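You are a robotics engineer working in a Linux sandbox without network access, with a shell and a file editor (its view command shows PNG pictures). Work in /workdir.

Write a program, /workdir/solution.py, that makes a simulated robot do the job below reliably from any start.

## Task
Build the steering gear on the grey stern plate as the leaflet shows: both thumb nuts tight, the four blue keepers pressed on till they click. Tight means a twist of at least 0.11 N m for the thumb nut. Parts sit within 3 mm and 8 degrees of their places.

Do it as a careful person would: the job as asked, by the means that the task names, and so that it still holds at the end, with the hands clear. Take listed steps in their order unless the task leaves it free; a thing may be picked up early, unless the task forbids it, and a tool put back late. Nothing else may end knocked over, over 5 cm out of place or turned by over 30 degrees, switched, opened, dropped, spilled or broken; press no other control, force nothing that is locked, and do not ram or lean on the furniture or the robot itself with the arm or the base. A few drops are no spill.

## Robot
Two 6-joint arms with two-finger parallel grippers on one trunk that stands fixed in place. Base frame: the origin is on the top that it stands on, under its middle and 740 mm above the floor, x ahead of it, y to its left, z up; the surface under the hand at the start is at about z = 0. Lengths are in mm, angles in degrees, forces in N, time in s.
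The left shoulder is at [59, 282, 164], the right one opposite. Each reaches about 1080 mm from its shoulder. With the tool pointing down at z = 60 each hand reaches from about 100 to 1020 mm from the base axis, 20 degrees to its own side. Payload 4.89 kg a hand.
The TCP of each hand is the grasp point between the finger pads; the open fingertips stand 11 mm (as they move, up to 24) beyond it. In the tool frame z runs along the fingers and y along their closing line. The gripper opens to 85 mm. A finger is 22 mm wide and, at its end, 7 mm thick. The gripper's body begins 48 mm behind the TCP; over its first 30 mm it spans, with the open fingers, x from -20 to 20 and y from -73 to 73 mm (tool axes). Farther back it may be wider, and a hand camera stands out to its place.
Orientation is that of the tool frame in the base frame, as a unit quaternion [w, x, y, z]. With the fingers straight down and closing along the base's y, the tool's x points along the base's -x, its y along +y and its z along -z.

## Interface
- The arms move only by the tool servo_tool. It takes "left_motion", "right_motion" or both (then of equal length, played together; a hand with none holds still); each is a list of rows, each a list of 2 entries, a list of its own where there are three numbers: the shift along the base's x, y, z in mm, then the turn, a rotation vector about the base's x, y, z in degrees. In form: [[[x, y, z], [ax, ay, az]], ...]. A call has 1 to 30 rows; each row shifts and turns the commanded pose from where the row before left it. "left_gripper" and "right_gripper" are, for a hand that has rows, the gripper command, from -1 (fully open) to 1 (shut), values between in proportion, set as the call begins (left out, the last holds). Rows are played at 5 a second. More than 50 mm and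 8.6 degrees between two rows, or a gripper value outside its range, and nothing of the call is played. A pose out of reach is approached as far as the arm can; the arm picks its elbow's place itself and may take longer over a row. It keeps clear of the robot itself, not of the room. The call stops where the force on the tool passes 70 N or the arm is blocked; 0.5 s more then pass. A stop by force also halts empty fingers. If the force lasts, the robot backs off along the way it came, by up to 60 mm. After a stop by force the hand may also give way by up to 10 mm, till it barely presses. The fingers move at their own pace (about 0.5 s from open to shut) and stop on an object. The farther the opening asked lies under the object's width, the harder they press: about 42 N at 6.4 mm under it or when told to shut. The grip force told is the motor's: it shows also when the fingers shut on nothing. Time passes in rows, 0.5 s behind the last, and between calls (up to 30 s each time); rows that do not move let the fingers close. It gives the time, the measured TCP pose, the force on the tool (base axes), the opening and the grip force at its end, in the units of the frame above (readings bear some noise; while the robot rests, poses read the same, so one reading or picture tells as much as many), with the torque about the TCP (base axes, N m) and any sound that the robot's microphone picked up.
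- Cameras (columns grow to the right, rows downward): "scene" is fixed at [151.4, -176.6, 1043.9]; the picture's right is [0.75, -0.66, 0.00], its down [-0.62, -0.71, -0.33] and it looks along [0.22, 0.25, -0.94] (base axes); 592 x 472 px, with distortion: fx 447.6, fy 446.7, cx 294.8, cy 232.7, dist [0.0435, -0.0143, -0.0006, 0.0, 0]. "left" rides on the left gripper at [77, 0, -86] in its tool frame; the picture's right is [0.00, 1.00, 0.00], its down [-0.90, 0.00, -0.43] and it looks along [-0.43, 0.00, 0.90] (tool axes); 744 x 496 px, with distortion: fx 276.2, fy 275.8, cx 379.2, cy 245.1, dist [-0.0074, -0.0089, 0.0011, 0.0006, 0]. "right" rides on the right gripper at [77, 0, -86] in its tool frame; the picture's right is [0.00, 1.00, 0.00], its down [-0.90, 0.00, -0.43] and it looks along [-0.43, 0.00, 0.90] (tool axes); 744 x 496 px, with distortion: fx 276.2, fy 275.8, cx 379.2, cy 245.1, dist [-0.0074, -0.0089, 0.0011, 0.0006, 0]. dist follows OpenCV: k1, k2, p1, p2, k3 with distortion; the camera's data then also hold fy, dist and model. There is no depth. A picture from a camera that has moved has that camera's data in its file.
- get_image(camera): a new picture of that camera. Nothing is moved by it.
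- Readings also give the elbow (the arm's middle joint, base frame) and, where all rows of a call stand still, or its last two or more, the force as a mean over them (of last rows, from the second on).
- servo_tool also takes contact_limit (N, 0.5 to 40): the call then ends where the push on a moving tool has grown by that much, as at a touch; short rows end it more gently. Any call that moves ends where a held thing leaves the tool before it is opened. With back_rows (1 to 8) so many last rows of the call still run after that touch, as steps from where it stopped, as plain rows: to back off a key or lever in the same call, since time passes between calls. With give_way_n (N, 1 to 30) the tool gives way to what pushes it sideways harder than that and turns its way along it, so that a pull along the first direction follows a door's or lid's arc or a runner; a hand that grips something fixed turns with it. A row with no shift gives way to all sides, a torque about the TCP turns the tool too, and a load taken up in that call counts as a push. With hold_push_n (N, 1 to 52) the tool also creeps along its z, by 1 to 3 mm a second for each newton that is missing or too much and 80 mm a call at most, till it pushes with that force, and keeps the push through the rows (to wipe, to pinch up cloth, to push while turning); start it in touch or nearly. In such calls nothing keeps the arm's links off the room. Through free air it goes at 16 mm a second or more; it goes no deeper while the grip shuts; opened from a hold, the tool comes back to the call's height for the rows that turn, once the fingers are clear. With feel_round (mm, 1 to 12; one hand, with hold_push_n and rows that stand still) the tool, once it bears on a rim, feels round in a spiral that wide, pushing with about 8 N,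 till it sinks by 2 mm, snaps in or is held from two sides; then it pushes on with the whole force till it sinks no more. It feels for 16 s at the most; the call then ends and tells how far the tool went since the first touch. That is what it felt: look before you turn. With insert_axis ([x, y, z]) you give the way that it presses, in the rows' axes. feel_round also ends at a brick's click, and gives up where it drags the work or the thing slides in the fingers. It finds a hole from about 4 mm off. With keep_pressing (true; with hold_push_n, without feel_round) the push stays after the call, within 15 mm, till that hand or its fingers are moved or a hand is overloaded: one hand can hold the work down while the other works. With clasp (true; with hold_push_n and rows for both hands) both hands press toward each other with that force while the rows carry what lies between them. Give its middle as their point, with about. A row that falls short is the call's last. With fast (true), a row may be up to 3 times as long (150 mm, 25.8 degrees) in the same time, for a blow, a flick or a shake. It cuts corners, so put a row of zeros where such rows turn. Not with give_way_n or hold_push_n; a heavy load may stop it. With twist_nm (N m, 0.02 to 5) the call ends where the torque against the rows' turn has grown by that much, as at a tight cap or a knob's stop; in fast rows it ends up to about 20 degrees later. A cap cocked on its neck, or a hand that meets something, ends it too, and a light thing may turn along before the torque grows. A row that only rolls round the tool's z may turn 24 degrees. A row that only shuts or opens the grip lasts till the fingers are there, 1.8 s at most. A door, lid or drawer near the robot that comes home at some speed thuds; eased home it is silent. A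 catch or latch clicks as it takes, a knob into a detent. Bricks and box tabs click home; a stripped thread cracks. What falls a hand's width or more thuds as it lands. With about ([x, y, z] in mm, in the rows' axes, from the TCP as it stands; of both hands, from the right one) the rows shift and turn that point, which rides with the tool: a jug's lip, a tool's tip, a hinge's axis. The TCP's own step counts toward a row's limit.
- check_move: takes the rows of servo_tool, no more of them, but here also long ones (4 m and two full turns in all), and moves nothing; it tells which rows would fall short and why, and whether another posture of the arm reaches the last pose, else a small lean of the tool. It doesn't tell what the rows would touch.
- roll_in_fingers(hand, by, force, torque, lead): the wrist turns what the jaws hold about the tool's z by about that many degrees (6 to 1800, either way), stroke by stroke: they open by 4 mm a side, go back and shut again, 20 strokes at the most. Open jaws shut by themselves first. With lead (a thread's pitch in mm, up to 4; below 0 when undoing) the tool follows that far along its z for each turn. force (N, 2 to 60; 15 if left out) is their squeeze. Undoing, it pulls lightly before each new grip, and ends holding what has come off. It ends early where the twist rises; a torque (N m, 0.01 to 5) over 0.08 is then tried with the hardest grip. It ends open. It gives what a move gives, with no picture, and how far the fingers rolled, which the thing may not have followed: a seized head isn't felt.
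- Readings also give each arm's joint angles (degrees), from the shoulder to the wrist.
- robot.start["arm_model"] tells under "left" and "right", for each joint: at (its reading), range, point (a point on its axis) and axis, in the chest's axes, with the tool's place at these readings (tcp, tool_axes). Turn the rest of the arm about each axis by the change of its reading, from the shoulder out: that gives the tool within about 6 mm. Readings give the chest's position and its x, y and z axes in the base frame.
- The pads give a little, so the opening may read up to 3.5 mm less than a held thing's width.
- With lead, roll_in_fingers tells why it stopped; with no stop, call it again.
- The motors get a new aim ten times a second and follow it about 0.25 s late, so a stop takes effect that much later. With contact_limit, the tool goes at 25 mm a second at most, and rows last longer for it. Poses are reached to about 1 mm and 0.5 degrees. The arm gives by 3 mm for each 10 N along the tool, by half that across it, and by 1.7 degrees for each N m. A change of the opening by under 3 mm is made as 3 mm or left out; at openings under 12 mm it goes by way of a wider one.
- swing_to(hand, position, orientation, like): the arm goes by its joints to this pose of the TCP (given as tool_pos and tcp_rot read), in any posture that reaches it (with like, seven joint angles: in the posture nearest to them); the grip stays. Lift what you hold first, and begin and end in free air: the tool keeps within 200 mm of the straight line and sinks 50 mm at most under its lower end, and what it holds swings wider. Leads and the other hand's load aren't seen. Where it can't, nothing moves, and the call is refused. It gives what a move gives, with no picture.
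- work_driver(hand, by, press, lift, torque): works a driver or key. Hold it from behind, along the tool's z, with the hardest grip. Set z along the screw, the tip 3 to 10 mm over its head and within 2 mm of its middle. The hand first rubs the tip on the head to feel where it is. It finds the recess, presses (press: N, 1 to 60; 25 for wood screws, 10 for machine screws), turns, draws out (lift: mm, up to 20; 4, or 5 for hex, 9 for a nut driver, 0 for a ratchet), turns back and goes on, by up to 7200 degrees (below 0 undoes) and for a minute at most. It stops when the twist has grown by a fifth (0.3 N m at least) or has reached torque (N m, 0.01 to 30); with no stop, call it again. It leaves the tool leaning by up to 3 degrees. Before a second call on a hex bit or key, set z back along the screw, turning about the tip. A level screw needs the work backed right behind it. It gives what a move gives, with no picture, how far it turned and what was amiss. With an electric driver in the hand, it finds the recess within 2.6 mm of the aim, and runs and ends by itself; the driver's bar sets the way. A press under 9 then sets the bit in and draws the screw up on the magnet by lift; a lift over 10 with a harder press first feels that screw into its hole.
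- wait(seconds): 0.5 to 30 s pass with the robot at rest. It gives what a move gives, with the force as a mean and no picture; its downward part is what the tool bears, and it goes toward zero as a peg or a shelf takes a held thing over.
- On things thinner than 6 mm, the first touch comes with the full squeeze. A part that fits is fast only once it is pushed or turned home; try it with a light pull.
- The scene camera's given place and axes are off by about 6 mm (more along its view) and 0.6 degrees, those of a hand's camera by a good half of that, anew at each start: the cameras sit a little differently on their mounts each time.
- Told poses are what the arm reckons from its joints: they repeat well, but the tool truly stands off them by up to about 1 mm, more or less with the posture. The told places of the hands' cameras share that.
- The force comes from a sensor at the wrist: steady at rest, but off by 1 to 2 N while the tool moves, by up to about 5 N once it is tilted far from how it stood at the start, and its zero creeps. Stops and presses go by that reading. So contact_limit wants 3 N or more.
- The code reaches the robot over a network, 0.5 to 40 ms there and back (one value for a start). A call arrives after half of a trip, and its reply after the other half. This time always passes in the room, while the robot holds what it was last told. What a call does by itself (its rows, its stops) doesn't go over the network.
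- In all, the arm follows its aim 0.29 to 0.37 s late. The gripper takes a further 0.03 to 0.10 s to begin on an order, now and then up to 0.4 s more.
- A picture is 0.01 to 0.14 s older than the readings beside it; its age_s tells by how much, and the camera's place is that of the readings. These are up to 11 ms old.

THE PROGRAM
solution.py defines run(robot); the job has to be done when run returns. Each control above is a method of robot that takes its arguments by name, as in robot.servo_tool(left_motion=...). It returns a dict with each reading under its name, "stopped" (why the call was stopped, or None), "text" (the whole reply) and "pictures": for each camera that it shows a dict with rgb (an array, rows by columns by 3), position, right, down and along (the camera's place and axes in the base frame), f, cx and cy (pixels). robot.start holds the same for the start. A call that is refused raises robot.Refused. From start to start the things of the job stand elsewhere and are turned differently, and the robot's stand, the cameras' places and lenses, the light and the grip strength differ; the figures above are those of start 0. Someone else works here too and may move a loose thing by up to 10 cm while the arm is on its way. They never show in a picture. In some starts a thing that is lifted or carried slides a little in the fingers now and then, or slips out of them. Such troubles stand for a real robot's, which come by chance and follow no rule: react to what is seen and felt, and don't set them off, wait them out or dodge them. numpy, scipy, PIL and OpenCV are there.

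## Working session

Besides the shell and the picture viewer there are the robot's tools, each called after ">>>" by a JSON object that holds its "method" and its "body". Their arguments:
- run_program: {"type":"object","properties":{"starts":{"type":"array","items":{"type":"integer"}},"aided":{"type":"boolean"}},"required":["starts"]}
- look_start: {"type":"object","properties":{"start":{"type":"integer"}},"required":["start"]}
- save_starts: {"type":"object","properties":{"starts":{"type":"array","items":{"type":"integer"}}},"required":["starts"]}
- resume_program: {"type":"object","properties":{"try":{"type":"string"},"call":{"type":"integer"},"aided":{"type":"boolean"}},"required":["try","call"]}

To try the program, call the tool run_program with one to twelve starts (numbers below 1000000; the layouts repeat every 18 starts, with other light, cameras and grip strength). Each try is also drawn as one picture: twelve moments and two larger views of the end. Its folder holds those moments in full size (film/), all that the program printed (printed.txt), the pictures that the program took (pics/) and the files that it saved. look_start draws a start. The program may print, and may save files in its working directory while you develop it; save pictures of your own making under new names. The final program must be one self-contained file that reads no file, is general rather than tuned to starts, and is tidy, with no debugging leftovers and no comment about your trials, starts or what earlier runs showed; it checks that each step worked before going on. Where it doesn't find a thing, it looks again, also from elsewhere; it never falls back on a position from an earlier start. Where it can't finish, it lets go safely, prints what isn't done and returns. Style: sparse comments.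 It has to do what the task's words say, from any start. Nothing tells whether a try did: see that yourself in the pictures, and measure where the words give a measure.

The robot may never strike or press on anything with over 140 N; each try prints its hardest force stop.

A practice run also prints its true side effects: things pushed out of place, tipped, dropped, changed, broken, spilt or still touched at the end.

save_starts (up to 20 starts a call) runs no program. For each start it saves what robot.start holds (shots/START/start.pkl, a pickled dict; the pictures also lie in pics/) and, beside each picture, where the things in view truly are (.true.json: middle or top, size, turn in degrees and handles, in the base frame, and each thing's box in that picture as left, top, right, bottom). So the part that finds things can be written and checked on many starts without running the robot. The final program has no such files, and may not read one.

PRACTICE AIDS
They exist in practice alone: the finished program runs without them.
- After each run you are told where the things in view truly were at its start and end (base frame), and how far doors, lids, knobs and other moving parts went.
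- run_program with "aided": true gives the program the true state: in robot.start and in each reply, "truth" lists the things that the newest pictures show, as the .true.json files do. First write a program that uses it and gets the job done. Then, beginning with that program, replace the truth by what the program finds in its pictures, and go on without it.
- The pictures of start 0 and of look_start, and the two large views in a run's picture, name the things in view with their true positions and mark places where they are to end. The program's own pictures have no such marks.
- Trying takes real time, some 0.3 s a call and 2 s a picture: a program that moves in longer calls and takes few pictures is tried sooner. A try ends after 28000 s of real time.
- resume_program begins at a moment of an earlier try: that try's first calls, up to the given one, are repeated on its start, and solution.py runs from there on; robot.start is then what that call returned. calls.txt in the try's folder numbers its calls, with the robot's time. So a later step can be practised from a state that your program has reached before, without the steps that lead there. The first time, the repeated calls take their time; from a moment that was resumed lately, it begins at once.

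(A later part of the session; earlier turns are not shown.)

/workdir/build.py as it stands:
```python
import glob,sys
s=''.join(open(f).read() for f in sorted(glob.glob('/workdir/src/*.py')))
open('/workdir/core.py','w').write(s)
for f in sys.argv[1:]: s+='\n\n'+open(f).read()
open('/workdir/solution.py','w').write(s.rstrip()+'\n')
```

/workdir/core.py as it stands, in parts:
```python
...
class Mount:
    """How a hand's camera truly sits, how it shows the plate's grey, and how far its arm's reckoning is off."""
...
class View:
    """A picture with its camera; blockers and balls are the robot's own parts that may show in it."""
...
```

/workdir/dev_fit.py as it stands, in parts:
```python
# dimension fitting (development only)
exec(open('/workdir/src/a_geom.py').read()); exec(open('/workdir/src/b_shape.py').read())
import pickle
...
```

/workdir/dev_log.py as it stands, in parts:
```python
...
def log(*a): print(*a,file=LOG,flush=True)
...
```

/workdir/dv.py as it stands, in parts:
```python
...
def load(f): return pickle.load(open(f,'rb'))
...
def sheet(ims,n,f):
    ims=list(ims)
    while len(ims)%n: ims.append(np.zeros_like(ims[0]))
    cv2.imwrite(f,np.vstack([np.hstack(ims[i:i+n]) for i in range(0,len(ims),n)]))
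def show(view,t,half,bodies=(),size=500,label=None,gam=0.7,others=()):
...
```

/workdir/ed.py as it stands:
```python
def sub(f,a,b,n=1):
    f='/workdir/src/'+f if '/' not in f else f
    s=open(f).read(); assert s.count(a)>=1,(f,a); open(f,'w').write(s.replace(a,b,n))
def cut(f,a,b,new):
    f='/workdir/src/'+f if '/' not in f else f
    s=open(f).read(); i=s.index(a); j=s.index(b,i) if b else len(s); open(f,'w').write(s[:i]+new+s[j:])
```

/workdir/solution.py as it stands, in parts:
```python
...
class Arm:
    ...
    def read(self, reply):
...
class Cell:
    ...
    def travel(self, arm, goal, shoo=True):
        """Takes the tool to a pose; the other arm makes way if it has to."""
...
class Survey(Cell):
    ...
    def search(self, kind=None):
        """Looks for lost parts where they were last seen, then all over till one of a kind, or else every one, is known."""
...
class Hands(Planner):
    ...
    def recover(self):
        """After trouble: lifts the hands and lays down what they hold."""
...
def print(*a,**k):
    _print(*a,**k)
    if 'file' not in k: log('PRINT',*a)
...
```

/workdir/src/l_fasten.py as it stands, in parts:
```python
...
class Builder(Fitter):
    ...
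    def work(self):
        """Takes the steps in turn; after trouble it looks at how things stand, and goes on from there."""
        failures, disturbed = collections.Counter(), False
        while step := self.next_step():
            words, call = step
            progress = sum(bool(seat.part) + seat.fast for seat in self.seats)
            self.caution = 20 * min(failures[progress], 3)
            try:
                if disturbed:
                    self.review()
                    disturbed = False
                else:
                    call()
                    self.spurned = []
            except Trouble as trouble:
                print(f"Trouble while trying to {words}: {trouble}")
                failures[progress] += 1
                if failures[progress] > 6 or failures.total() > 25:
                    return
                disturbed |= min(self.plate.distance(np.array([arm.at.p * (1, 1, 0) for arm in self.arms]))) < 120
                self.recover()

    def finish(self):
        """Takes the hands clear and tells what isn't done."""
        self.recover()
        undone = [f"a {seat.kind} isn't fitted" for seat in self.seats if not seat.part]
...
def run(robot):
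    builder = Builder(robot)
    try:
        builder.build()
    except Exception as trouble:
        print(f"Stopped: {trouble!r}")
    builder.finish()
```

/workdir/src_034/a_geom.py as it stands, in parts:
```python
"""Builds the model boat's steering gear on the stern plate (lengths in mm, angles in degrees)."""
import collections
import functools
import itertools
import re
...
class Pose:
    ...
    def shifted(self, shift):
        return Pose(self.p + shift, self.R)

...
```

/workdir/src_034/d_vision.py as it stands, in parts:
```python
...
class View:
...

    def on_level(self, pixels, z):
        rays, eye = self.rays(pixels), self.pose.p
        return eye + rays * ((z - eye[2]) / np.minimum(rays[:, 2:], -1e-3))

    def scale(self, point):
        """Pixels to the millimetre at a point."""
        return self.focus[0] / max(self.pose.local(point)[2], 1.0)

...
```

```bash
cd /workdir && export OMP_NUM_THREADS=1 && python3 - <<'EOF'
from ed import *
A,L='src/a_geom.py','src/l_fasten.py'
sub(A,'import collections\n','import collections\nimport contextlib\n')
sub(L,'''        self.recover()
        undone = [''','''        self.recover()
        for arm in self.arms:
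            with contextlib.suppress(Trouble):
                self.travel(arm, arm.aim.shifted(Z * max(0, 260 - arm.aim.p[2])), shoo=False)
        undone = [''')
sub(L,'''            except Trouble as trouble:
                print(f"Trouble while''','''            except Exception as trouble:
                print(f"Trouble while''')
EOF
python3 build.py && python3 - <<'EOF'
import ast,re,collections
s=open('/workdir/solution.py').read(); t=ast.parse(s)
names=collections.Counter(re.findall(r'[A-Za-z_]\w*',s))
defs=[n.name for n in ast.walk(t) if isinstance(n,(ast.FunctionDef,ast.ClassDef))]
tops=[x.id for n in t.body if isinstance(n,ast.Assign) for tg in n.targets for x in ast.walk(tg) if isinstance(x,ast.Name)]
attrs={n.attr for n in ast.walk(t) if isinstance(n,ast.Attribute) and isinstance(n.ctx,ast.Store)}
print('unused',[d for d in set(defs+tops)|attrs if names[d]<2 and not d.startswith('__')])
print(len(s.split('\n')),'lines; longest',max(map(len,s.split('\n'))))
print([l for l in s.split('\n') if re.search(r'open\(|pickle|truth|\blog\(|TODO|debug|start \d|run \d',l) and 'np.log' not in l])
print([l.strip() for l in s.split('\n') if 'print(' in l])
EOF
sed -n 142,255p src/i_grasp.py; tail -n 32 solution.py
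```

```text
unused ['run', 'on_level']
2436 lines; longest 132
[]
['print(trouble)', 'print(f"Trouble while trying to {words}: {trouble}")', 'print("Not done: " + "; ".join(undone) if undone else "The steering gear is built.")', 'print(f"Stopped: {trouble!r}")']
    def plan(self, part, goal, yaws, steepest, things):
        """The best plan to bring a part to a goal, turned by one of the yaws, with the tool leaning no more than given."""
        options = []
        for R, width, tips, merits in grasps(part.name):
            fine = True
            for pose, limit in ((part.pose, 62), (goal, steepest)):
                x, y, z = pose.R[2] @ R
                lean = np.degrees(np.arccos(np.clip(-z, -1, 1)))
                lowest = pose(tips)[:, 2] - 11 * abs(x) - (width / 2 + PLAY + 7.5) * abs(y)
                fine, merits = fine & (lean <= limit) & (lowest > 0.3), merits - lean / 250 - (lean / 110) ** 2
            if fine.any():
                options.append((merits[fine], [R, width, tips[fine] - tip_reach(width) * R[:, 2]]))
        best, bar = None, -np.inf
        goals = [goal.turned(rot(Z, yaw)) for yaw in yaws]
        for merits, (R, width, places) in sorted(options, key=lambda option: -option[0][0]):
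            if merits[0] < bar + 0.06:
                break
            first, costs = self.strains(part.pose @ Pose(places[0], R)), None
            for merit, place in zip(merits, places):
                tool, least = Pose(place, R), (first if costs is None else costs).min()
                if merit - least <= bar:
                    break
                merit -= self.cramp(part.pose @ tool, width, things)
                if merit - least <= bar:
                    continue
                if costs is None:
                    costs = first + [self.strains(turned @ tool) for turned in goals]
                for end in np.argsort(costs.min(1)):
                    score = merit - costs[end].min()
                    score -= self.cramp(goals[end] @ tool, width, things) if score > bar else 0
                    if score > bar:
                        best, bar = Plan(self.arms[costs[end].argmin()], tool, width, goals[end], score), score + 0.01
            bar += 0.002
        return best

    def free_spots(self, part):
        """Places on the mat with room all round, the best first."""
        spots = np.array([(x, y, 0.0) for x in range(220, 520, 15) for y in range(-300, 300, 15)])
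        spots = spots[np.abs(self.plate.pose.local(spots)[:, 1] + 80) < 300]
        room = np.min([thing.distance(spots + Z * 8) for thing in self.things(part) + self.zones], axis=0)
        merit = np.minimum(room, 55 + part.shape.radius) - 0.03 * np.linalg.norm(spots - self.plate.pose.p, axis=1)
        for _ in range(3):
            spot = spots[merit.argmax()]
            yield spot
            merit[np.linalg.norm(spots - spot, axis=1) < 120] = -np.inf

    def plan_stopover(self, part, onward):
        """A plan to lay a part down where onward(part) gives a plan, or else from where it can be stood upright."""
        things = self.things(part)
        best, others = RESTS[part.name]

        def laying(body, R, spot, yaws):
            return self.plan(body, resting(part.shape, R, spot).shifted(Z * 3), yaws, 55, things)

        for rests, spot in itertools.product((best, others), self.free_spots(part)):
            layings = [(laying(part, R, spot, ALL_ROUND[::2]), R) for R in rests]
            layings = sorted((pair for pair in layings if pair[0]), key=lambda pair: -pair[0].score)[:2]
            if layings and rests is best and part.name in ROUND:
                return layings[0][0]
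            plans = []
            for (_, R), turn in itertools.product(layings, ROUNDABOUT[::2]):
                lain = squared(Body(part.shape, resting(part.shape, turn @ R, spot), part.name))
                first = laying(part, turn @ R, spot, (0,))
                second = first and (onward(lain) if rests is best else laying(lain, best[0], spot, ALL_ROUND[::2]))
                if second:
                    plans.append((first.score + 2 * second.score, first))
            if plans:
                return max(plans, key=lambda pair: pair[0])[1]
        return None

    def plan_aside(self, part):
        """A plan to lay a part on a free spot, turned as far towards its best rest as a grasp allows."""
        turn = rotvec(between(part.pose.R @ RESTS[part.name][0][0][2], Z))
        for share, rise, spot in itertools.product((1, 0.6, 0), (3, 9), self.free_spots(part)):
            goal = resting(part.shape, spin(share * turn) @ part.pose.R, spot).shifted(Z * rise)
            if plan := self.plan(part, goal, ALL_ROUND[::2], 58, self.things(part)):
                return plan
        return None

    def plan_shove(self, part):
        """The arm, the first pose of its shut fingers and their stroke that push a part to where it has most room."""
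        things, ground = self.things(part), part.points[:, 2].min()
        tall = np.vstack([thing.points for thing in things])
        tall = tall[tall[:, 2] > ground + 3] - part.middle

        def openness(shift):
            return (np.hypot(*(tall - shift)[:, :2].T) - np.minimum(0.6 * tall[:, 2], 45)).min() + np.hypot(*shift[:2]) / 8

        def free(tool):
            fingers, *hand = gripper_at(tool, 0)
            return leeway(fingers, things, 2) > 0.8 and all(leeway(body, things, 4) > 2.5 for body in hand)

        strokes, snug = [], leeway(Body(part.shape, part.pose.shifted(2 * Z)), things, 0.3) - 0.3
        for way in (turn @ X for turn in ROUNDABOUT):
            shifts = list(itertools.takewhile(
                lambda shift: leeway(Body(part.shape, part.pose.shifted(shift + 2 * Z)), things, 1) > snug,
                np.outer(range(6, 85, 6), way)))
            if len(shifts) > 1:
                strokes.append((max(map(openness, shifts)), way, shifts))
        best, bar = None, openness(0 * Z) + 5
        for promise, way, shifts in sorted(strokes, key=lambda stroke: -stroke[0]):
            starts = [np.r_[part.middle[:2], ground + rise] + aside * np.cross(Z, way)
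                      for aside in (0, 4, -4) for rise in {1.5, part.middle[2] - ground}]
            for lean, start, azimuth in itertools.product((0, 25, 45, 60), starts, range(0, 360, 30)):
                if promise - lean / 10 <= bar:
                    break
                tools = (prod(start - way * back, azimuth, lean) for back in range(8, 90, 2))
                tool = next((tool for tool in tools if gripper_at(tool, 0)[0].clearance(part, 3) > 2.5), None)
                if not (tool and all(free(backed(tool, back)) for back in (0, 15, 30, 50, 75)) and self.strains(tool).min() < 1):
                    continue
                for shift in list(itertools.takewhile(lambda shift: free(tool.shifted(shift + 3 * way)), shifts))[1:]:
                    if openness(shift) - lean / 10 > bar:
                        best, bar = (self.arms[self.strains(tool).argmin()], tool, shift + 3 * way), openness(shift) - lean / 10
        return best
                    disturbed = False
                else:
                    call()
                    self.spurned = []
            except Exception as trouble:
                print(f"Trouble while trying to {words}: {trouble}")
                failures[progress] += 1
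                if failures[progress] > 6 or failures.total() > 25:
                    return
                disturbed |= min(self.plate.distance(np.array([arm.at.p * (1, 1, 0) for arm in self.arms]))) < 120
                self.recover()

    def finish(self):
        """Takes the hands clear and tells what isn't done."""
        self.recover()
        for arm in self.arms:
            with contextlib.suppress(Trouble):
                self.travel(arm, arm.aim.shifted(Z * max(0, 260 - arm.aim.p[2])), shoo=False)
        undone = [f"a {seat.kind} isn't fitted" for seat in self.seats if not seat.part]
        undone += [f"a {seat.kind} isn't fast" for seat in self.seats
                   if seat.part and seat.kind in ("nut", "keeper") and not seat.fast]
        undone += [] if self.centred else ["the linkage isn't centred"]
        print("Not done: " + "; ".join(undone) if undone else "The steering gear is built.")


def run(robot):
    builder = Builder(robot)
    try:
        builder.build()
    except Exception as trouble:
        print(f"Stopped: {trouble!r}")
    builder.finish()
```

```bash
cd /workdir && python3 - <<'EOF'
from ed import *
cut('src/d_vision.py','    def on_level(','    def scale(','')
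EOF
python3 build.py && python3 -c "
import importlib.util,sys
s=importlib.util.spec_from_file_location('s','/workdir/solution.py'); m=importlib.util.module_from_spec(s); s.loader.exec_module(m); print('ok')" && cp solution.py final_039.py && md5sum solution.py
```

```text
ok
001fb6ba85c32e15a150cfb8fa3bbffd  solution.py
```

>>> {"method": "run_program", "body": {"starts": [76,77,78,79,80,81,82,83,84]}}

```text
start 76: the program ran to its end; ended at 1861 s after 1406 calls; force stops 0; side effects: none; picture: runs/039_start76/film.png
truly, at the start (base frame, mm): steering servo middle [449.0, -257.0, 32.0], turned -95.0 degrees; rudder bush middle [403.0, 122.0, 14.0], turned 5.0 degrees; rudder bush middle [293.0, -198.0, 18.0], turned -60.0 degrees; red tiller middle [84.0, 214.0, 7.0], turned 102.0 degrees; green tiller middle [234.0, -338.0, 7.0], turned 20.0 degrees; servo horn middle [126.0, 21.0, 10.0], turned -179.0 degrees; tie bar middle [447.0, -24.0, 14.0], turned -99.0 degrees; drag link middle [405.0, -30.0, 15.0], turned -90.0 degrees; thumb nut middle [200.0, 86.0, 11.0], turned 157.0 degrees; thumb nut middle [420.0, -154.0, 11.0], turned -106.0 degrees; link keeper middle [358.0, 241.0, 7.0], turned 119.0 degrees; link keeper middle [402.0, 221.0, 7.0], turned -147.0 degrees; link keeper middle [354.0, -314.0, 7.0], turned -118.0 degrees; link keeper middle [72.0, -169.0, 7.0], turned -170.0 degrees; leaflet middle [591.0, -106.0, 133.0], turned -89.0 degrees; fore deck middle [485.0, 341.0, 9.0], turned -90.0 degrees
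truly, at the end (base frame, mm): steering servo middle [220.0, 10.0, 45.0], turned -90.0 degrees; rudder bush middle [320.0, 20.0, 50.0], turned -51.0 degrees; rudder bush middle [321.0, -80.0, 50.0], turned -44.0 degrees; red tiller middle [300.0, 20.0, 57.0], turned -92.0 degrees; green tiller middle [286.0, -79.0, 57.0], turned -91.0 degrees; servo horn middle [235.0, -4.0, 73.0], turned -89.0 degrees; tie bar middle [280.0, -29.0, 71.0], turned -89.0 degrees; drag link middle [250.0, -41.0, 70.0], turned -90.0 degrees; thumb nut middle [220.0, 51.0, 63.0], turned 97.0 degrees; thumb nut middle [220.0, -31.0, 63.0], turned -89.0 degrees; link keeper middle [250.0, -78.0, 79.0], turned 62.0 degrees; link keeper middle [279.0, 20.0, 80.0], turned 161.0 degrees; link keeper middle [280.0, -79.0, 80.0], turned -72.0 degrees; link keeper middle [251.0, -4.0, 80.0], turned 158.0 degrees; leaflet middle [591.0, -106.0, 133.0], turned -89.0 degrees; aft deck middle [355.0, 345.0, 16.0], turned -90.0 degrees
Trouble while trying to fit the nut: the nut isn't where it was
Trouble while trying to fit the red tiller: the right arm was stopped: it fell short
The steering gear is built.

start 77: the program ran to its end; ended at 1790 s after 1280 calls; force stops 0; side effects: none; picture: runs/039_start77/film.png
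truly, at the start (base frame, mm): steering servo middle [504.0, -130.0, 32.0], turned 121.0 degrees; rudder bush middle [123.0, 193.0, 14.0], turned -156.0 degrees; rudder bush middle [456.0, -39.0, 14.0], turned -62.0 degrees; red tiller middle [266.0, -44.0, 15.0], turned 60.0 degrees; green tiller middle [393.0, -238.0, 7.0], turned -32.0 degrees; servo horn middle [147.0, 52.0, 10.0], turned 38.0 degrees; tie bar middle [498.0, 0.0, 10.0], turned -85.0 degrees; drag link middle [455.0, 70.0, 15.0], turned -90.0 degrees; thumb nut middle [413.0, 17.0, 12.0], turned 142.0 degrees; thumb nut middle [347.0, -45.0, 11.0], turned -55.0 degrees; link keeper middle [219.0, 169.0, 7.0], turned -1.0 degrees; link keeper middle [139.0, 136.0, 7.0], turned 52.0 degrees; link keeper middle [483.0, -332.0, 7.0], turned -22.0 degrees; link keeper middle [206.0, 103.0, 7.0], turned -53.0 degrees; leaflet middle [662.0, -39.0, 133.0], turned -88.0 degrees; fore deck middle [535.0, 441.0, 9.0], turned -90.0 degrees
truly, at the end (base frame, mm): steering servo middle [270.0, 110.0, 45.0], turned -90.0 degrees; rudder bush middle [371.0, 20.0, 50.0], turned -136.0 degrees; rudder bush middle [370.0, 120.0, 50.0], turned -66.0 degrees; red tiller middle [350.0, 120.0, 57.0], turned -90.0 degrees; green tiller middle [336.0, 20.0, 57.0], turned -90.0 degrees; servo horn middle [285.0, 96.0, 73.0], turned -90.0 degrees; tie bar middle [329.0, 70.0, 71.0], turned -90.0 degrees; drag link middle [300.0, 58.0, 70.0], turned -90.0 degrees; thumb nut middle [270.0, 151.0, 63.0], turned 77.0 degrees; thumb nut middle [270.0, 69.0, 63.0], turned -113.0 degrees; link keeper middle [301.0, 96.0, 80.0], turned -34.0 degrees; link keeper middle [330.0, 19.0, 80.0], turned 72.0 degrees; link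 keeper middle [329.0, 120.0, 80.0], turned 23.0 degrees; link keeper middle [300.0, 19.0, 79.0], turned -24.0 degrees; leaflet middle [662.0, -39.0, 133.0], turned -88.0 degrees; wheelhouse roof middle [280.0, 390.0, 12.0], turned -90.0 degrees
The steering gear is built.

start 78: the program ran to its end; ended at 1801 s after 1371 calls; force stops 0; side effects: none; picture: runs/039_start78/film.png
truly, at the start (base frame, mm): steering servo middle [478.0, -199.0, 32.0], turned 71.0 degrees; rudder bush middle [118.0, 39.0, 14.0], turned 159.0 degrees; rudder bush middle [476.0, -15.0, 14.0], turned 27.0 degrees; red tiller middle [475.0, 201.0, 7.0], turned -5.0 degrees; green tiller middle [299.0, 198.0, 10.0], turned 138.0 degrees; servo horn middle [508.0, -94.0, 10.0], turned -39.0 degrees; tie bar middle [501.0, 75.0, 14.0], turned -93.0 degrees; drag link middle [460.0, 67.0, 15.0], turned -92.0 degrees; thumb nut middle [297.0, 252.0, 15.0], turned -179.0 degrees; thumb nut middle [121.0, -117.0, 11.0], turned 102.0 degrees; link keeper middle [536.0, -12.0, 7.0], turned 62.0 degrees; link keeper middle [579.0, 178.0, 7.0], turned 107.0 degrees; link keeper middle [216.0, -207.0, 7.0], turned 71.0 degrees; link keeper middle [231.0, 84.0, 7.0], turned 25.0 degrees; leaflet middle [661.0, -78.0, 133.0], turned -91.0 degrees; fore deck middle [535.0, 441.0, 9.0], turned -90.0 degrees
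truly, at the end (base frame, mm): steering servo middle [270.0, 110.0, 45.0], turned -90.0 degrees; rudder bush middle [370.0, 20.0, 50.0], turned 153.0 degrees; rudder bush middle [370.0, 120.0, 50.0], turned -6.0 degrees; red tiller middle [351.0, 119.0, 57.0], turned -89.0 degrees; green tiller middle [335.0, 20.0, 57.0], turned -89.0 degrees; servo horn middle [285.0, 96.0, 73.0], turned -90.0 degrees; tie bar middle [329.0, 69.0, 71.0], turned -90.0 degrees; drag link middle [300.0, 57.0, 70.0], turned 90.0 degrees; thumb nut middle [270.0, 69.0, 63.0], turned 167.0 degrees; thumb nut middle [270.0, 151.0, 63.0], turned 98.0 degrees; link keeper middle [329.0, 119.0, 80.0], turned 23.0 degrees; link keeper middle [301.0, 96.0, 80.0], turned -72.0 degrees; link keeper middle [329.0, 20.0, 80.0], turned 13.0 degrees; link keeper middle [299.0, 19.0, 79.0], turned -18.0 degrees; leaflet middle [661.0, -78.0, 133.0], turned -91.0 degrees; wheelhouse roof middle [280.0, 390.0, 12.0], turned -90.0 degrees
Trouble while trying to fit the servo: the right arm didn't arrive: stopped in row 4 (right hand): the held thing left the tool; the commanded pose is now the measured one
Trouble while trying to fit the keeper: the left arm didn't arrive: stopped in row 20 (left hand): the held thing left the tool; the commanded pose is now the measured one
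The steering gear is built.

start 79: the program ran to its end; ended at 1661 s after 1250 calls; force stops 0; side effects: none; picture: runs/039_start79/film.png
truly, at the start (base frame, mm): steering servo middle [235.0, -338.0, 32.0], turned 21.0 degrees; rudder bush middle [217.0, 90.0, 14.0], turned -137.0 degrees; rudder bush middle [517.0, -215.0, 14.0], turned 171.0 degrees; red tiller middle [515.0, 240.0, 7.0], turned -60.0 degrees; green tiller middle [359.0, -75.0, 13.0], turned 31.0 degrees; servo horn middle [436.0, -221.0, 10.0], turned -129.0 degrees; tie bar middle [538.0, 74.0, 3.0], turned -86.0 degrees; drag link middle [460.0, 71.0, 15.0], turned -93.0 degrees; thumb nut middle [149.0, -14.0, 11.0], turned -108.0 degrees; thumb nut middle [248.0, -181.0, 10.0], turned 0.0 degrees; link keeper middle [608.0, 280.0, 7.0], turned 82.0 degrees; link keeper middle [498.0, -1.0, 7.0], turned -21.0 degrees; link keeper middle [203.0, -174.0, 7.0], turned -27.0 degrees; link keeper middle [495.0, -107.0, 7.0], turned -85.0 degrees; leaflet middle [664.0, -29.0, 133.0], turned -91.0 degrees
truly, at the end (base frame, mm): steering servo middle [270.0, 110.0, 45.0], turned -91.0 degrees; rudder bush middle [370.0, 20.0, 50.0], turned -138.0 degrees; rudder bush middle [370.0, 120.0, 50.0], turned -159.0 degrees; red tiller middle [350.0, 120.0, 57.0], turned -89.0 degrees; green tiller middle [336.0, 19.0, 57.0], turned -89.0 degrees; servo horn middle [285.0, 96.0, 73.0], turned -91.0 degrees; tie bar middle [329.0, 70.0, 71.0], turned -90.0 degrees; drag link middle [300.0, 57.0, 70.0], turned -90.0 degrees; thumb nut middle [270.0, 69.0, 63.0], turned -130.0 degrees; thumb nut middle [270.0, 151.0, 63.0], turned 96.0 degrees; link keeper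 middle [329.0, 120.0, 80.0], turned 56.0 degrees; link keeper middle [299.0, 19.0, 79.0], turned 22.0 degrees; link keeper middle [301.0, 95.0, 80.0], turned -67.0 degrees; link keeper middle [329.0, 19.0, 80.0], turned -30.0 degrees; leaflet middle [664.0, -29.0, 133.0], turned -91.0 degrees; wheelhouse roof middle [280.0, 390.0, 12.0], turned -90.0 degrees
The steering gear is built.

start 80: the program ran to its end; ended at 1889 s after 1345 calls; force stops 0; side effects: none; picture: runs/039_start80/film.png
truly, at the start (base frame, mm): steering servo middle [148.0, -32.0, 32.0], turned 73.0 degrees; rudder bush middle [366.0, 278.0, 14.0], turned 97.0 degrees; rudder bush middle [352.0, -379.0, 14.0], turned 16.0 degrees; red tiller middle [285.0, 264.0, 9.0], turned -122.0 degrees; green tiller middle [348.0, 21.0, 21.0], turned 0.0 degrees; servo horn middle [295.0, -268.0, 10.0], turned -116.0 degrees; tie bar middle [441.0, 22.0, 14.0], turned -95.0 degrees; drag link middle [405.0, 20.0, 15.0], turned -90.0 degrees; thumb nut middle [130.0, 258.0, 11.0], turned 77.0 degrees; thumb nut middle [298.0, -361.0, 11.0], turned -1.0 degrees; link keeper middle [153.0, 138.0, 7.0], turned 3.0 degrees; link keeper middle [131.0, 57.0, 7.0], turned -76.0 degrees; link keeper middle [431.0, -71.0, 7.0], turned 156.0 degrees; link keeper middle [183.0, -289.0, 7.0], turned 163.0 degrees; leaflet middle [614.0, -20.0, 133.0], turned -90.0 degrees; fore deck middle [485.0, 391.0, 9.0], turned -90.0 degrees
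truly, at the end (base frame, mm): steering servo middle [220.0, 60.0, 45.0], turned -91.0 degrees; rudder bush middle [320.0, 70.0, 50.0], turned 57.0 degrees; rudder bush middle [320.0, -30.0, 50.0], turned 66.0 degrees; red tiller middle [300.0, 70.0, 57.0], turned -91.0 degrees; green tiller middle [286.0, -30.0, 57.0], turned -90.0 degrees; servo horn middle [234.0, 46.0, 73.0], turned -91.0 degrees; tie bar middle [279.0, 20.0, 71.0], turned -90.0 degrees; drag link middle [250.0, 8.0, 70.0], turned -90.0 degrees; thumb nut middle [220.0, 19.0, 63.0], turned 78.0 degrees; thumb nut middle [220.0, 101.0, 63.0], turned 49.0 degrees; link keeper middle [279.0, -30.0, 80.0], turned 46.0 degrees; link keeper middle [249.0, -30.0, 79.0], turned -127.0 degrees; link keeper middle [279.0, 70.0, 80.0], turned -162.0 degrees; link keeper middle [250.0, 45.0, 80.0], turned 154.0 degrees; leaflet middle [614.0, -20.0, 133.0], turned -90.0 degrees; wheelhouse roof middle [230.0, 340.0, 12.0], turned -90.0 degrees
Trouble while trying to fit the red tiller: the fingers met something on the way to the red tiller
Trouble while trying to fit the red tiller: the other hand finds no place to watch from
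Trouble while trying to fit the keeper: the keeper isn't where it was
The steering gear is built.

start 81: the program ran to its end; ended at 2091 s after 1520 calls; force stops 0; side effects: none; picture: runs/039_start81/film.png
truly, at the start (base frame, mm): steering servo middle [103.0, -106.0, 32.0], turned 79.0 degrees; rudder bush middle [262.0, 293.0, 18.0], turned -80.0 degrees; rudder bush middle [511.0, -166.0, 14.0], turned 138.0 degrees; red tiller middle [216.0, -26.0, 7.0], turned -62.0 degrees; green tiller middle [251.0, -102.0, 11.0], turned 25.0 degrees; servo horn middle [525.0, -287.0, 10.0], turned -130.0 degrees; tie bar middle [514.0, 75.0, 14.0], turned -87.0 degrees; drag link middle [455.0, 70.0, 15.0], turned -90.0 degrees; thumb nut middle [561.0, 282.0, 11.0], turned -48.0 degrees; thumb nut middle [357.0, -39.0, 12.0], turned 129.0 degrees; link keeper middle [205.0, 245.0, 7.0], turned -64.0 degrees; link keeper middle [415.0, 139.0, 7.0], turned -22.0 degrees; link keeper middle [440.0, -23.0, 7.0], turned -15.0 degrees; link keeper middle [423.0, 92.0, 7.0], turned -97.0 degrees; leaflet middle [647.0, 28.0, 133.0], turned -91.0 degrees; fore deck middle [535.0, 441.0, 9.0], turned -90.0 degrees
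truly, at the end (base frame, mm): steering servo middle [270.0, 110.0, 45.0], turned -91.0 degrees; rudder bush middle [371.0, 20.0, 50.0], turned -90.0 degrees; rudder bush middle [370.0, 120.0, 50.0], turned -155.0 degrees; red tiller middle [350.0, 120.0, 57.0], turned -89.0 degrees; green tiller middle [336.0, 19.0, 57.0], turned -89.0 degrees; servo horn middle [284.0, 96.0, 73.0], turned -91.0 degrees; tie bar middle [329.0, 69.0, 71.0], turned -90.0 degrees; drag link middle [300.0, 57.0, 70.0], turned -90.0 degrees; thumb nut middle [270.0, 69.0, 63.0], turned 123.0 degrees; thumb nut middle [270.0, 151.0, 63.0], turned 143.0 degrees; link keeper middle [300.0, 19.0, 79.0], turned -52.0 degrees; link keeper middle [300.0, 96.0, 80.0], turned -55.0 degrees; link keeper middle [329.0, 119.0, 80.0], turned -38.0 degrees; link keeper middle [330.0, 19.0, 80.0], turned -155.0 degrees; leaflet middle [647.0, 28.0, 133.0], turned -91.0 degrees; wheelhouse roof middle [280.0, 390.0, 12.0], turned -90.0 degrees
Trouble while trying to fit the red tiller: the fingers met something on the way to the red tiller
Trouble while trying to fit the keeper: the keeper isn't where it was
The steering gear is built.

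start 82: the program ran to its end; ended at 1782 s after 1320 calls; force stops 0; side effects: none; picture: runs/039_start82/film.png
truly, at the start (base frame, mm): steering servo middle [277.0, -365.0, 32.0], turned 175.0 degrees; rudder bush middle [136.0, 69.0, 14.0], turned -93.0 degrees; rudder bush middle [236.0, -34.0, 14.0], turned -107.0 degrees; red tiller middle [307.0, 258.0, 11.0], turned 20.0 degrees; green tiller middle [474.0, -73.0, 7.0], turned 126.0 degrees; servo horn middle [387.0, -319.0, 10.0], turned -144.0 degrees; tie bar middle [490.0, 105.0, 14.0], turned -91.0 degrees; drag link middle [455.0, 70.0, 15.0], turned -90.0 degrees; thumb nut middle [209.0, 196.0, 11.0], turned 116.0 degrees; thumb nut middle [153.0, -25.0, 11.0], turned -42.0 degrees; link keeper middle [326.0, 179.0, 7.0], turned -49.0 degrees; link keeper middle [443.0, 304.0, 7.0], turned -108.0 degrees; link keeper middle [131.0, -76.0, 7.0], turned 105.0 degrees; link keeper middle [465.0, 197.0, 7.0], turned 91.0 degrees; leaflet middle [664.0, 30.0, 133.0], turned -90.0 degrees; fore deck middle [535.0, 441.0, 9.0], turned -90.0 degrees
truly, at the end (base frame, mm): steering servo middle [270.0, 111.0, 45.0], turned -90.0 degrees; rudder bush middle [370.0, 20.0, 50.0], turned -114.0 degrees; rudder bush middle [370.0, 120.0, 50.0], turned -143.0 degrees; red tiller middle [351.0, 120.0, 57.0], turned -90.0 degrees; green tiller middle [336.0, 20.0, 57.0], turned -89.0 degrees; servo horn middle [285.0, 96.0, 73.0], turned -91.0 degrees; tie bar middle [330.0, 69.0, 71.0], turned -90.0 degrees; drag link middle [300.0, 58.0, 70.0], turned -90.0 degrees; thumb nut middle [270.0, 151.0, 63.0], turned 49.0 degrees; thumb nut middle [270.0, 69.0, 63.0], turned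 -39.0 degrees; link keeper middle [301.0, 96.0, 80.0], turned -79.0 degrees; link keeper middle [329.0, 119.0, 80.0], turned -133.0 degrees; link keeper middle [299.0, 19.0, 79.0], turned 58.0 degrees; link keeper middle [329.0, 20.0, 80.0], turned 53.0 degrees; leaflet middle [664.0, 30.0, 133.0], turned -90.0 degrees; wheelhouse roof middle [280.0, 390.0, 12.0], turned -90.0 degrees
Trouble while trying to fit the horn: the right arm didn't arrive: stopped in row 7 (right hand): the held thing left the tool; the commanded pose is now the measured one
Trouble while trying to fit the keeper: the keeper isn't where it was
The steering gear is built.

start 83: the program ran to its end; ended at 1901 s after 1521 calls; force stops 0; side effects: none; picture: runs/039_start83/film.png
truly, at the start (base frame, mm): steering servo middle [319.0, -311.0, 32.0], turned 37.0 degrees; rudder bush middle [520.0, 296.0, 14.0], turned 161.0 degrees; rudder bush middle [202.0, -88.0, 14.0], turned -67.0 degrees; red tiller middle [341.0, 218.0, 11.0], turned 43.0 degrees; green tiller middle [291.0, -120.0, 11.0], turned 177.0 degrees; servo horn middle [210.0, 75.0, 10.0], turned 94.0 degrees; tie bar middle [496.0, 69.0, 14.0], turned -97.0 degrees; drag link middle [455.0, 70.0, 15.0], turned -90.0 degrees; thumb nut middle [232.0, 119.0, 12.0], turned -32.0 degrees; thumb nut middle [218.0, -187.0, 11.0], turned -65.0 degrees; link keeper middle [433.0, -13.0, 7.0], turned -171.0 degrees; link keeper middle [157.0, 48.0, 7.0], turned -9.0 degrees; link keeper middle [466.0, 257.0, 7.0], turned 171.0 degrees; link keeper middle [430.0, -244.0, 7.0], turned -121.0 degrees; leaflet middle [646.0, 31.0, 133.0], turned -93.0 degrees; fore deck middle [535.0, 441.0, 9.0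], turned -90.0 degrees
truly, at the end (base frame, mm): steering servo middle [270.0, 110.0, 45.0], turned -91.0 degrees; rudder bush middle [370.0, 120.0, 50.0], turned 159.0 degrees; rudder bush middle [370.0, 20.0, 50.0], turned -66.0 degrees; red tiller middle [350.0, 120.0, 57.0], turned -90.0 degrees; green tiller middle [336.0, 21.0, 57.0], turned -91.0 degrees; servo horn middle [285.0, 96.0, 73.0], turned -91.0 degrees; tie bar middle [329.0, 70.0, 71.0], turned -90.0 degrees; drag link middle [300.0, 59.0, 70.0], turned -90.0 degrees; thumb nut middle [270.0, 151.0, 63.0], turned -84.0 degrees; thumb nut middle [270.0, 69.0, 63.0], turned -151.0 degrees; link keeper middle [299.0, 21.0, 79.0], turned 146.0 degrees; link keeper middle [301.0, 96.0, 80.0], turned -39.0 degrees; link keeper middle [329.0, 120.0, 80.0], turned 82.0 degrees; link keeper middle [329.0, 21.0, 80.0], turned -88.0 degrees; leaflet middle [646.0, 31.0, 133.0], turned -93.0 degrees; wheelhouse roof middle [280.0, 390.0, 12.0], turned -90.0 degrees
Trouble while trying to fit the keeper: the keeper doesn't go in
Trouble while trying to fit the keeper: the keeper doesn't go in
The steering gear is built.

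start 84: the program ran to its end; ended at 2283 s after 1600 calls; force stops 0; side effects: none; picture: runs/039_start84/film.png
truly, at the start (base frame, mm): steering servo middle [519.0, -239.0, 32.0], turned 96.0 degrees; rudder bush middle [178.0, -21.0, 14.0], turned 5.0 degrees; rudder bush middle [492.0, -91.0, 14.0], turned 7.0 degrees; red tiller middle [411.0, 81.0, 13.0], turned -178.0 degrees; green tiller middle [419.0, -301.0, 7.0], turned 106.0 degrees; servo horn middle [342.0, -252.0, 10.0], turned -164.0 degrees; tie bar middle [505.0, 70.0, 14.0], turned -90.0 degrees; drag link middle [455.0, 70.0, 15.0], turned -90.0 degrees; thumb nut middle [115.0, 187.0, 11.0], turned -120.0 degrees; thumb nut middle [183.0, 94.0, 11.0], turned 133.0 degrees; link keeper middle [491.0, 156.0, 7.0], turned -105.0 degrees; link keeper middle [438.0, -2.0, 7.0], turned 68.0 degrees; link keeper middle [460.0, -50.0, 7.0], turned 112.0 degrees; link keeper middle [230.0, 27.0, 7.0], turned -13.0 degrees; leaflet middle [664.0, 30.0, 133.0], turned -90.0 degrees; fore deck middle [535.0, 441.0, 9.0], turned -90.0 degrees
truly, at the end (base frame, mm): steering servo middle [270.0, 110.0, 45.0], turned -90.0 degrees; rudder bush middle [371.0, 20.0, 50.0], turned -1.0 degrees; rudder bush middle [370.0, 119.0, 50.0], turned 1.0 degrees; red tiller middle [350.0, 120.0, 57.0], turned -92.0 degrees; green tiller middle [336.0, 20.0, 57.0], turned -91.0 degrees; servo horn middle [285.0, 96.0, 73.0], turned -90.0 degrees; tie bar middle [329.0, 71.0, 71.0], turned -89.0 degrees; drag link middle [300.0, 59.0, 70.0], turned -90.0 degrees; thumb nut middle [270.0, 151.0, 63.0], turned 21.0 degrees; thumb nut middle [270.0, 69.0, 63.0], turned 43.0 degrees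; link keeper middle [329.0, 121.0, 80.0], turned -135.0 degrees; link keeper middle [300.0, 21.0, 79.0], turned 23.0 degrees; link keeper middle [330.0, 21.0, 80.0], turned 151.0 degrees; link keeper middle [301.0, 96.0, 80.0], turned -20.0 degrees; leaflet middle [664.0, 30.0, 133.0], turned -90.0 degrees; wheelhouse roof middle [280.0, 390.0, 12.0], turned -90.0 degrees
Trouble while trying to fit the nut: the right arm didn't arrive: stopped in row 3 (right hand): the held thing left the tool; the commanded pose is now the measured one
Trouble while trying to fit the bush: the bush isn't where it was
Trouble while trying to fit the red tiller: the fingers met something on the way to the red tiller
Trouble while trying to fit the red tiller: the fingers met something on the way to the red tiller
The steering gear is built.
```

```bash
cd /workdir; python3 - <<'EOF'
L=[l.split() for l in open('runs/039_start83/calls.txt') if l[0].isdigit()]
last=0; out=[]
for w in L:
    if w[-1]=='get_image':
        n=int(w[0])
        if n>950: out.append(f"{n}(+{n-last})")
        last=n
print(' '.join(out))
EOF
ls runs/039_start83/pics | grep png | sort -n | tail -3; ls runs/039_start83/pics | grep -c png; grep -c get_image runs/039_start83/calls.txt; head -3 runs/039_start83/calls.txt
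```

```text
955(+16) 957(+2) 960(+3) 962(+2) 970(+8) 972(+2) 975(+3) 977(+2) 984(+7) 986(+2) 989(+3) 991(+2) 1018(+27) 1022(+4) 1026(+4) 1031(+5) 1035(+4) 1039(+4) 1043(+4) 1047(+4) 1054(+7) 1057(+3) 1072(+15) 1074(+2) 1077(+3) 1079(+2) 1082(+3) 1084(+2) 1087(+3) 1089(+2) 1092(+3) 1094(+2) 1104(+10) 1106(+2) 1113(+7) 1116(+3) 1134(+18) 1136(+2) 1139(+3) 1141(+2) 1144(+3) 1146(+2) 1149(+3) 1151(+2) 1154(+3) 1156(+2) 1166(+10) 1168(+2) 1177(+9) 1180(+3) 1196(+16) 1198(+2) 1201(+3) 1203(+2) 1206(+3) 1208(+2) 1218(+10) 1220(+2) 1229(+9) 1232(+3) 1249(+17) 1251(+2) 1254(+3) 1256(+2) 1266(+10) 1268(+2) 1279(+11) 1281(+2) 1310(+29) 1312(+2) 1323(+11) 1325(+2) 1352(+27) 1354(+2) 1365(+11) 1367(+2) 1394(+27) 1396(+2) 1405(+9) 1407(+2) 1432(+25) 1434(+2) 1440(+6) 1444(+4) 1448(+4) 1453(+5) 1460(+7) 1463(+3) 1477(+14) 1481(+4) 1485(+4) 1490(+5) 1502(+12) 1506(+4) 1510(+4) 1515(+5)
1570_left.png
1575_left.png
1580_left.png
247
244
1 0.8 s servo_tool
2 1.6 s servo_tool
3 1.7 s check_move
```

```bash
cd /workdir && for f in $(grep -l "fingers met something on the way to the [rg]" runs/03*/log.txt); do echo == $f; grep -B22 "fingers met something on the way to the [rg]" $f | grep "PICK\|feel<take\|CONFIRM" | cut -c1-170; done
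```

```text
== runs/030_start51/log.txt
PICK green tiller at [ -20.12 -105.33   13.07] left lean 6/20 score 0.48 tip [-0.   -1.15 19.96] to [  -0.71 -294.65   10.09] cpu 176
CONFIRM *gree 0.75/363 d0.6
CONFIRM *gree 0.74/352 d0.2
#633 1080s l serv feel<take p[ -22.14 -125.85   39.65] F[-0.9 -0.7  1.4] T[ 0.02 -0.01  0.02] g25.2/0.1 stopped in row 6 (left hand): TOUCH left joints allow a turn about
== runs/030_start63/log.txt
PICK red tiller at [  16.82 -326.26    6.16] right lean 58/30 score -0.10 tip [0.   3.61 7.15] to [ 0.68 50.13 63.93] cpu 124
CONFIRM *red  0.88/290 d2.1
CONFIRM *red  0.84/293 d1.3
#515 789s r serv feel<take p[  43.96 -342.05   22.08] F[-2.  -0.5  2.1] T[-0.07 -0.42 -0.13] g24.9/0.1  right joints allow a turn about the tool's z of: [160.0, -180.0]
#516 791s r serv feel<take p[  41.85 -340.86   21.29] F[-1.7 -0.9  2.3] T[-0.03 -0.33 -0.15] g24.9/0.2 stopped in row 4 (right hand): TOUCH right joints allow a turn abou
== runs/034_start62/log.txt
PICK red tiller at [-19.61 257.38   7.46] left lean 46/40 score -0.04 tip [0.   2.53 8.81] to [ 0.59 50.01 64.33] cpu 139
CONFIRM *red  0.78/295 d1.7
CONFIRM *red  0.76/291 d1.3
#458 745s l serv feel<take p[  5.89 244.53  26.19] F[ 1.5  0.9 -0.6] T[-0.06  0.18  0.25] g24.9/0.0  left joints allow a turn about the tool's z of: [160.0, -180.0]
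#459 746s l serv feel<take p[  5.59 244.63  25.99] F[ 1.4  1.  -0.4] T[-0.06  0.19  0.26] g24.9/0.0 stopped in row 3 (left hand): TOUCH left joints allow a turn about the
== runs/034_start64/log.txt
PICK green tiller at [  76.01 -181.48    8.15] right lean 2/0 score 0.70 tip [-27.2   5.8   2.2] to [  93.33 -347.14   10.49] cpu 197
CONFIRM *gree 0.84/364 d0.6
CONFIRM *gree 0.79/273 d1.3
#690 1024s r serv feel<take p[ 102.64 -191.24   32.49] F[-0.6 -0.6  0.9] T[ 0.09 -0.06 -0.04] g12.7/0.1 stopped in row 6 (right hand): TOUCH right joints allow a turn abo
== runs/038_start67/log.txt
PICK red tiller at [  15.52 -324.01    6.81] right lean 60/30 score -0.11 tip [0.   3.61 7.15] to [ 0.42 50.26 64.02] cpu 129
CONFIRM gree 0.73/377 d0.3 *red  0.85/290 d2.6
CONFIRM gree 0.71/377 d0.1 *red  0.81/293 d2.3
#575 864s r serv feel<take p[  42.15 -338.78   22.75] F[-1.4 -3.3  2.5] T[ 0.13 -0.44 -0.45] g25.2/0.2  right joints allow a turn about the tool's z of: [160.0, -180.0]
#576 866s r serv feel<take p[  40.95 -338.68   21.55] F[-2.  -3.3  2.9] T[ 0.16 -0.42 -0.46] g25.5/0.0 stopped in row 4 (right hand): TOUCH right joints allow a turn abou
```

```bash
cd /workdir && cat > pv.py <<'EOF'
# pv.py RUN x y z half call... -> v/a.png crops round a base-frame point from a final run's own pictures
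import sys,os
from dv import *
run=sys.argv[1]; t=np.array(sys.argv[2:5],float); half=float(sys.argv[5])
calls=[int(l.split()[0]) for l in open(f'runs/{run}/calls.txt') if l.strip().endswith('get_image')]
pics=sorted((f for f in os.listdir(f'runs/{run}/pics') if f.endswith('.png') and not f.startswith('000')),key=lambda f:int(f.split('_')[0]))
ims=[]
for c in map(int,sys.argv[6:]):
    f=f'runs/{run}/pics/'+pics[calls.index(c)]
    d=json.load(open(f[:-3]+'json')); d['rgb']=cv2.imread(f)[...,::-1]
    ims.append(show(View(d,Mount()),t,half,size=400,label=f'{c} {f.split("_")[-1][:-4]}'))
sheet(ims,4,'v/a.png')
EOF
python3 - <<'EOF'
L=[l.split() for l in open('/workdir/runs/039_start83/calls.txt') if l[0].isdigit()]
last=0; out=[]
for w in L:
    if w[-1]=='get_image':
        n=int(w[0])
        if 740<n<960: out.append(f"{n}(+{n-last})")
        last=n
print(' '.join(out))
EOF
python3 pv.py 039_start83 325 95 80 50 960 962 970 972 975 977 989 991 1018 1022 1026 1031
```

```text
747(+14) 749(+2) 758(+9) 761(+3) 776(+15) 778(+2) 781(+3) 783(+2) 786(+3) 788(+2) 802(+14) 804(+2) 811(+7) 814(+3) 831(+17) 833(+2) 836(+3) 838(+2) 841(+3) 843(+2) 851(+8) 853(+2) 856(+3) 858(+2) 866(+8) 868(+2) 871(+3) 873(+2) 900(+27) 904(+4) 908(+4) 913(+5) 917(+4) 921(+4) 925(+4) 929(+4) 936(+7) 939(+3) 955(+16) 957(+2)
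```

View /workdir/v/a.png

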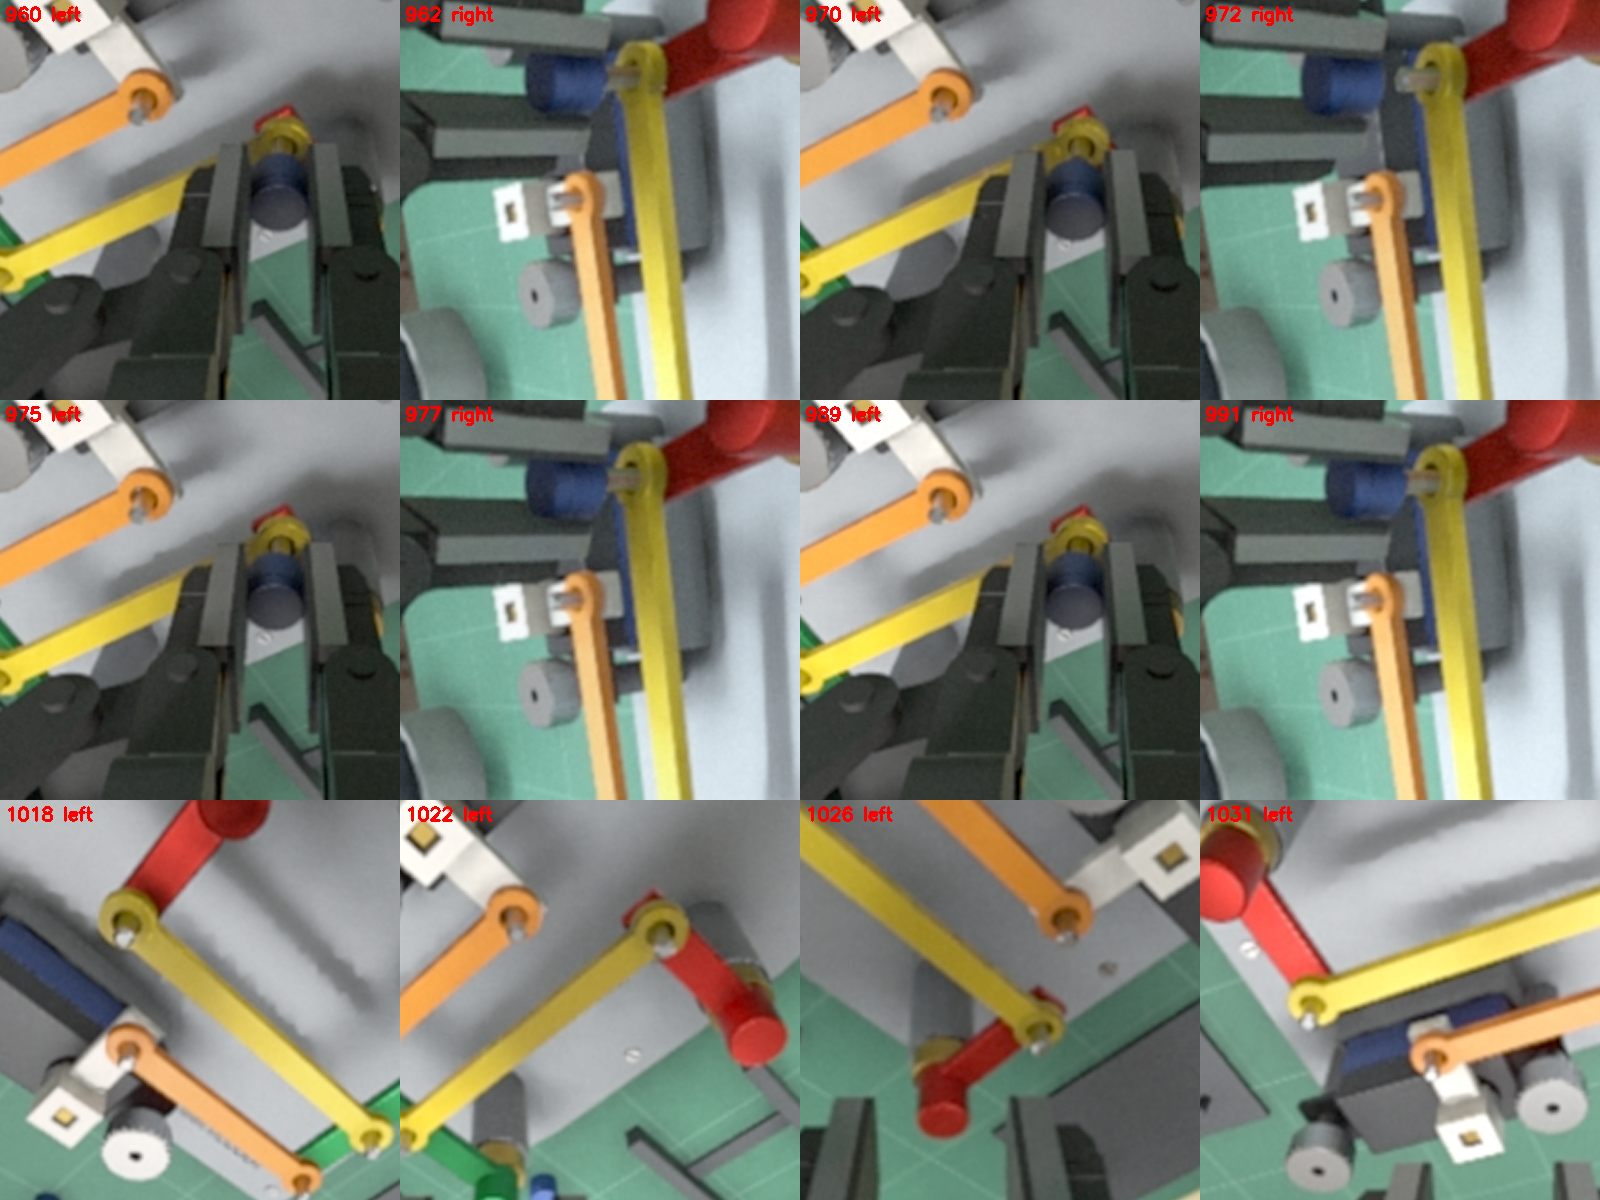

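```bash
cd /workdir && export OMP_NUM_THREADS=1 && for f in runs/038_start*/log.txt; do grep -A1 "push_home<insert" $f | grep -c . >/dev/null; done; python3 - <<'EOF'
import re,glob,numpy as np
# keeper: measured height just above, TCP travel down to the end of push_home, measured height after release
for f in sorted(glob.glob('/workdir/runs/038_start*/log.txt')):
    L=open(f).read().split('\n'); out=[]
    for i,l in enumerate(L):
        if 'push_home<insert' in l:
            j=max(k for k in range(i) if L[k].startswith('MEASURE'))
            if 'keeper' not in L[j]: continue
            side=l.split()[2]
            z=lambda s: float(re.search(r'p\[([^]]*)\]',s).group(1).split()[2])
            k=max(k for k in range(j) if L[k].startswith('#') and L[k].split()[2]==side)
            m=lambda s: float(re.search(r'at \[([^]]*)\]',s).group(1).split()[2])
            n=min(k for k in range(i,len(L)) if L[k].startswith('MEASURE'))
            out.append(f"{m(L[j]):.1f}>{m(L[j])+z(l)-z(L[k]):.1f}>{m(L[n]):.1f}")
    print(f[-15:-8],*out)
EOF
```

```text
start67 85.9>74.6>74.6 83.4>72.1>72.3 80.0>73.4>67.8 84.9>73.3>74.6
start68 85.5>74.3>74.9 82.2>71.6>71.5 80.8>73.4>68.4 85.5>73.2>74.3
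start69 85.2>74.0>74.3 83.6>73.7>73.5 82.3>75.3>71.8 85.0>73.6>74.4
start70 85.1>79.0>90.4 85.2>73.8>74.5 83.9>72.8>73.0 82.5>69.9>71.5 85.3>73.7>74.5
start71 86.1>75.0>74.7 84.0>73.7>73.5 82.9>70.9>71.4 85.7>74.1>74.7
start72 85.8>74.2>74.2 83.6>72.4>71.8 80.1>68.1>68.5 84.9>73.5>74.5
start73 87.1>76.1>76.1 83.2>72.6>72.5 81.2>69.5>69.8 84.5>73.1>74.2
start74 86.2>75.2>75.0 83.0>72.4>72.0 81.2>69.1>69.4 85.4>73.4>74.6
start75 85.7>79.7>91.8 85.9>74.9>74.8 83.1>71.9>72.1 80.0>67.3>68.4 85.5>73.7>74.6
```

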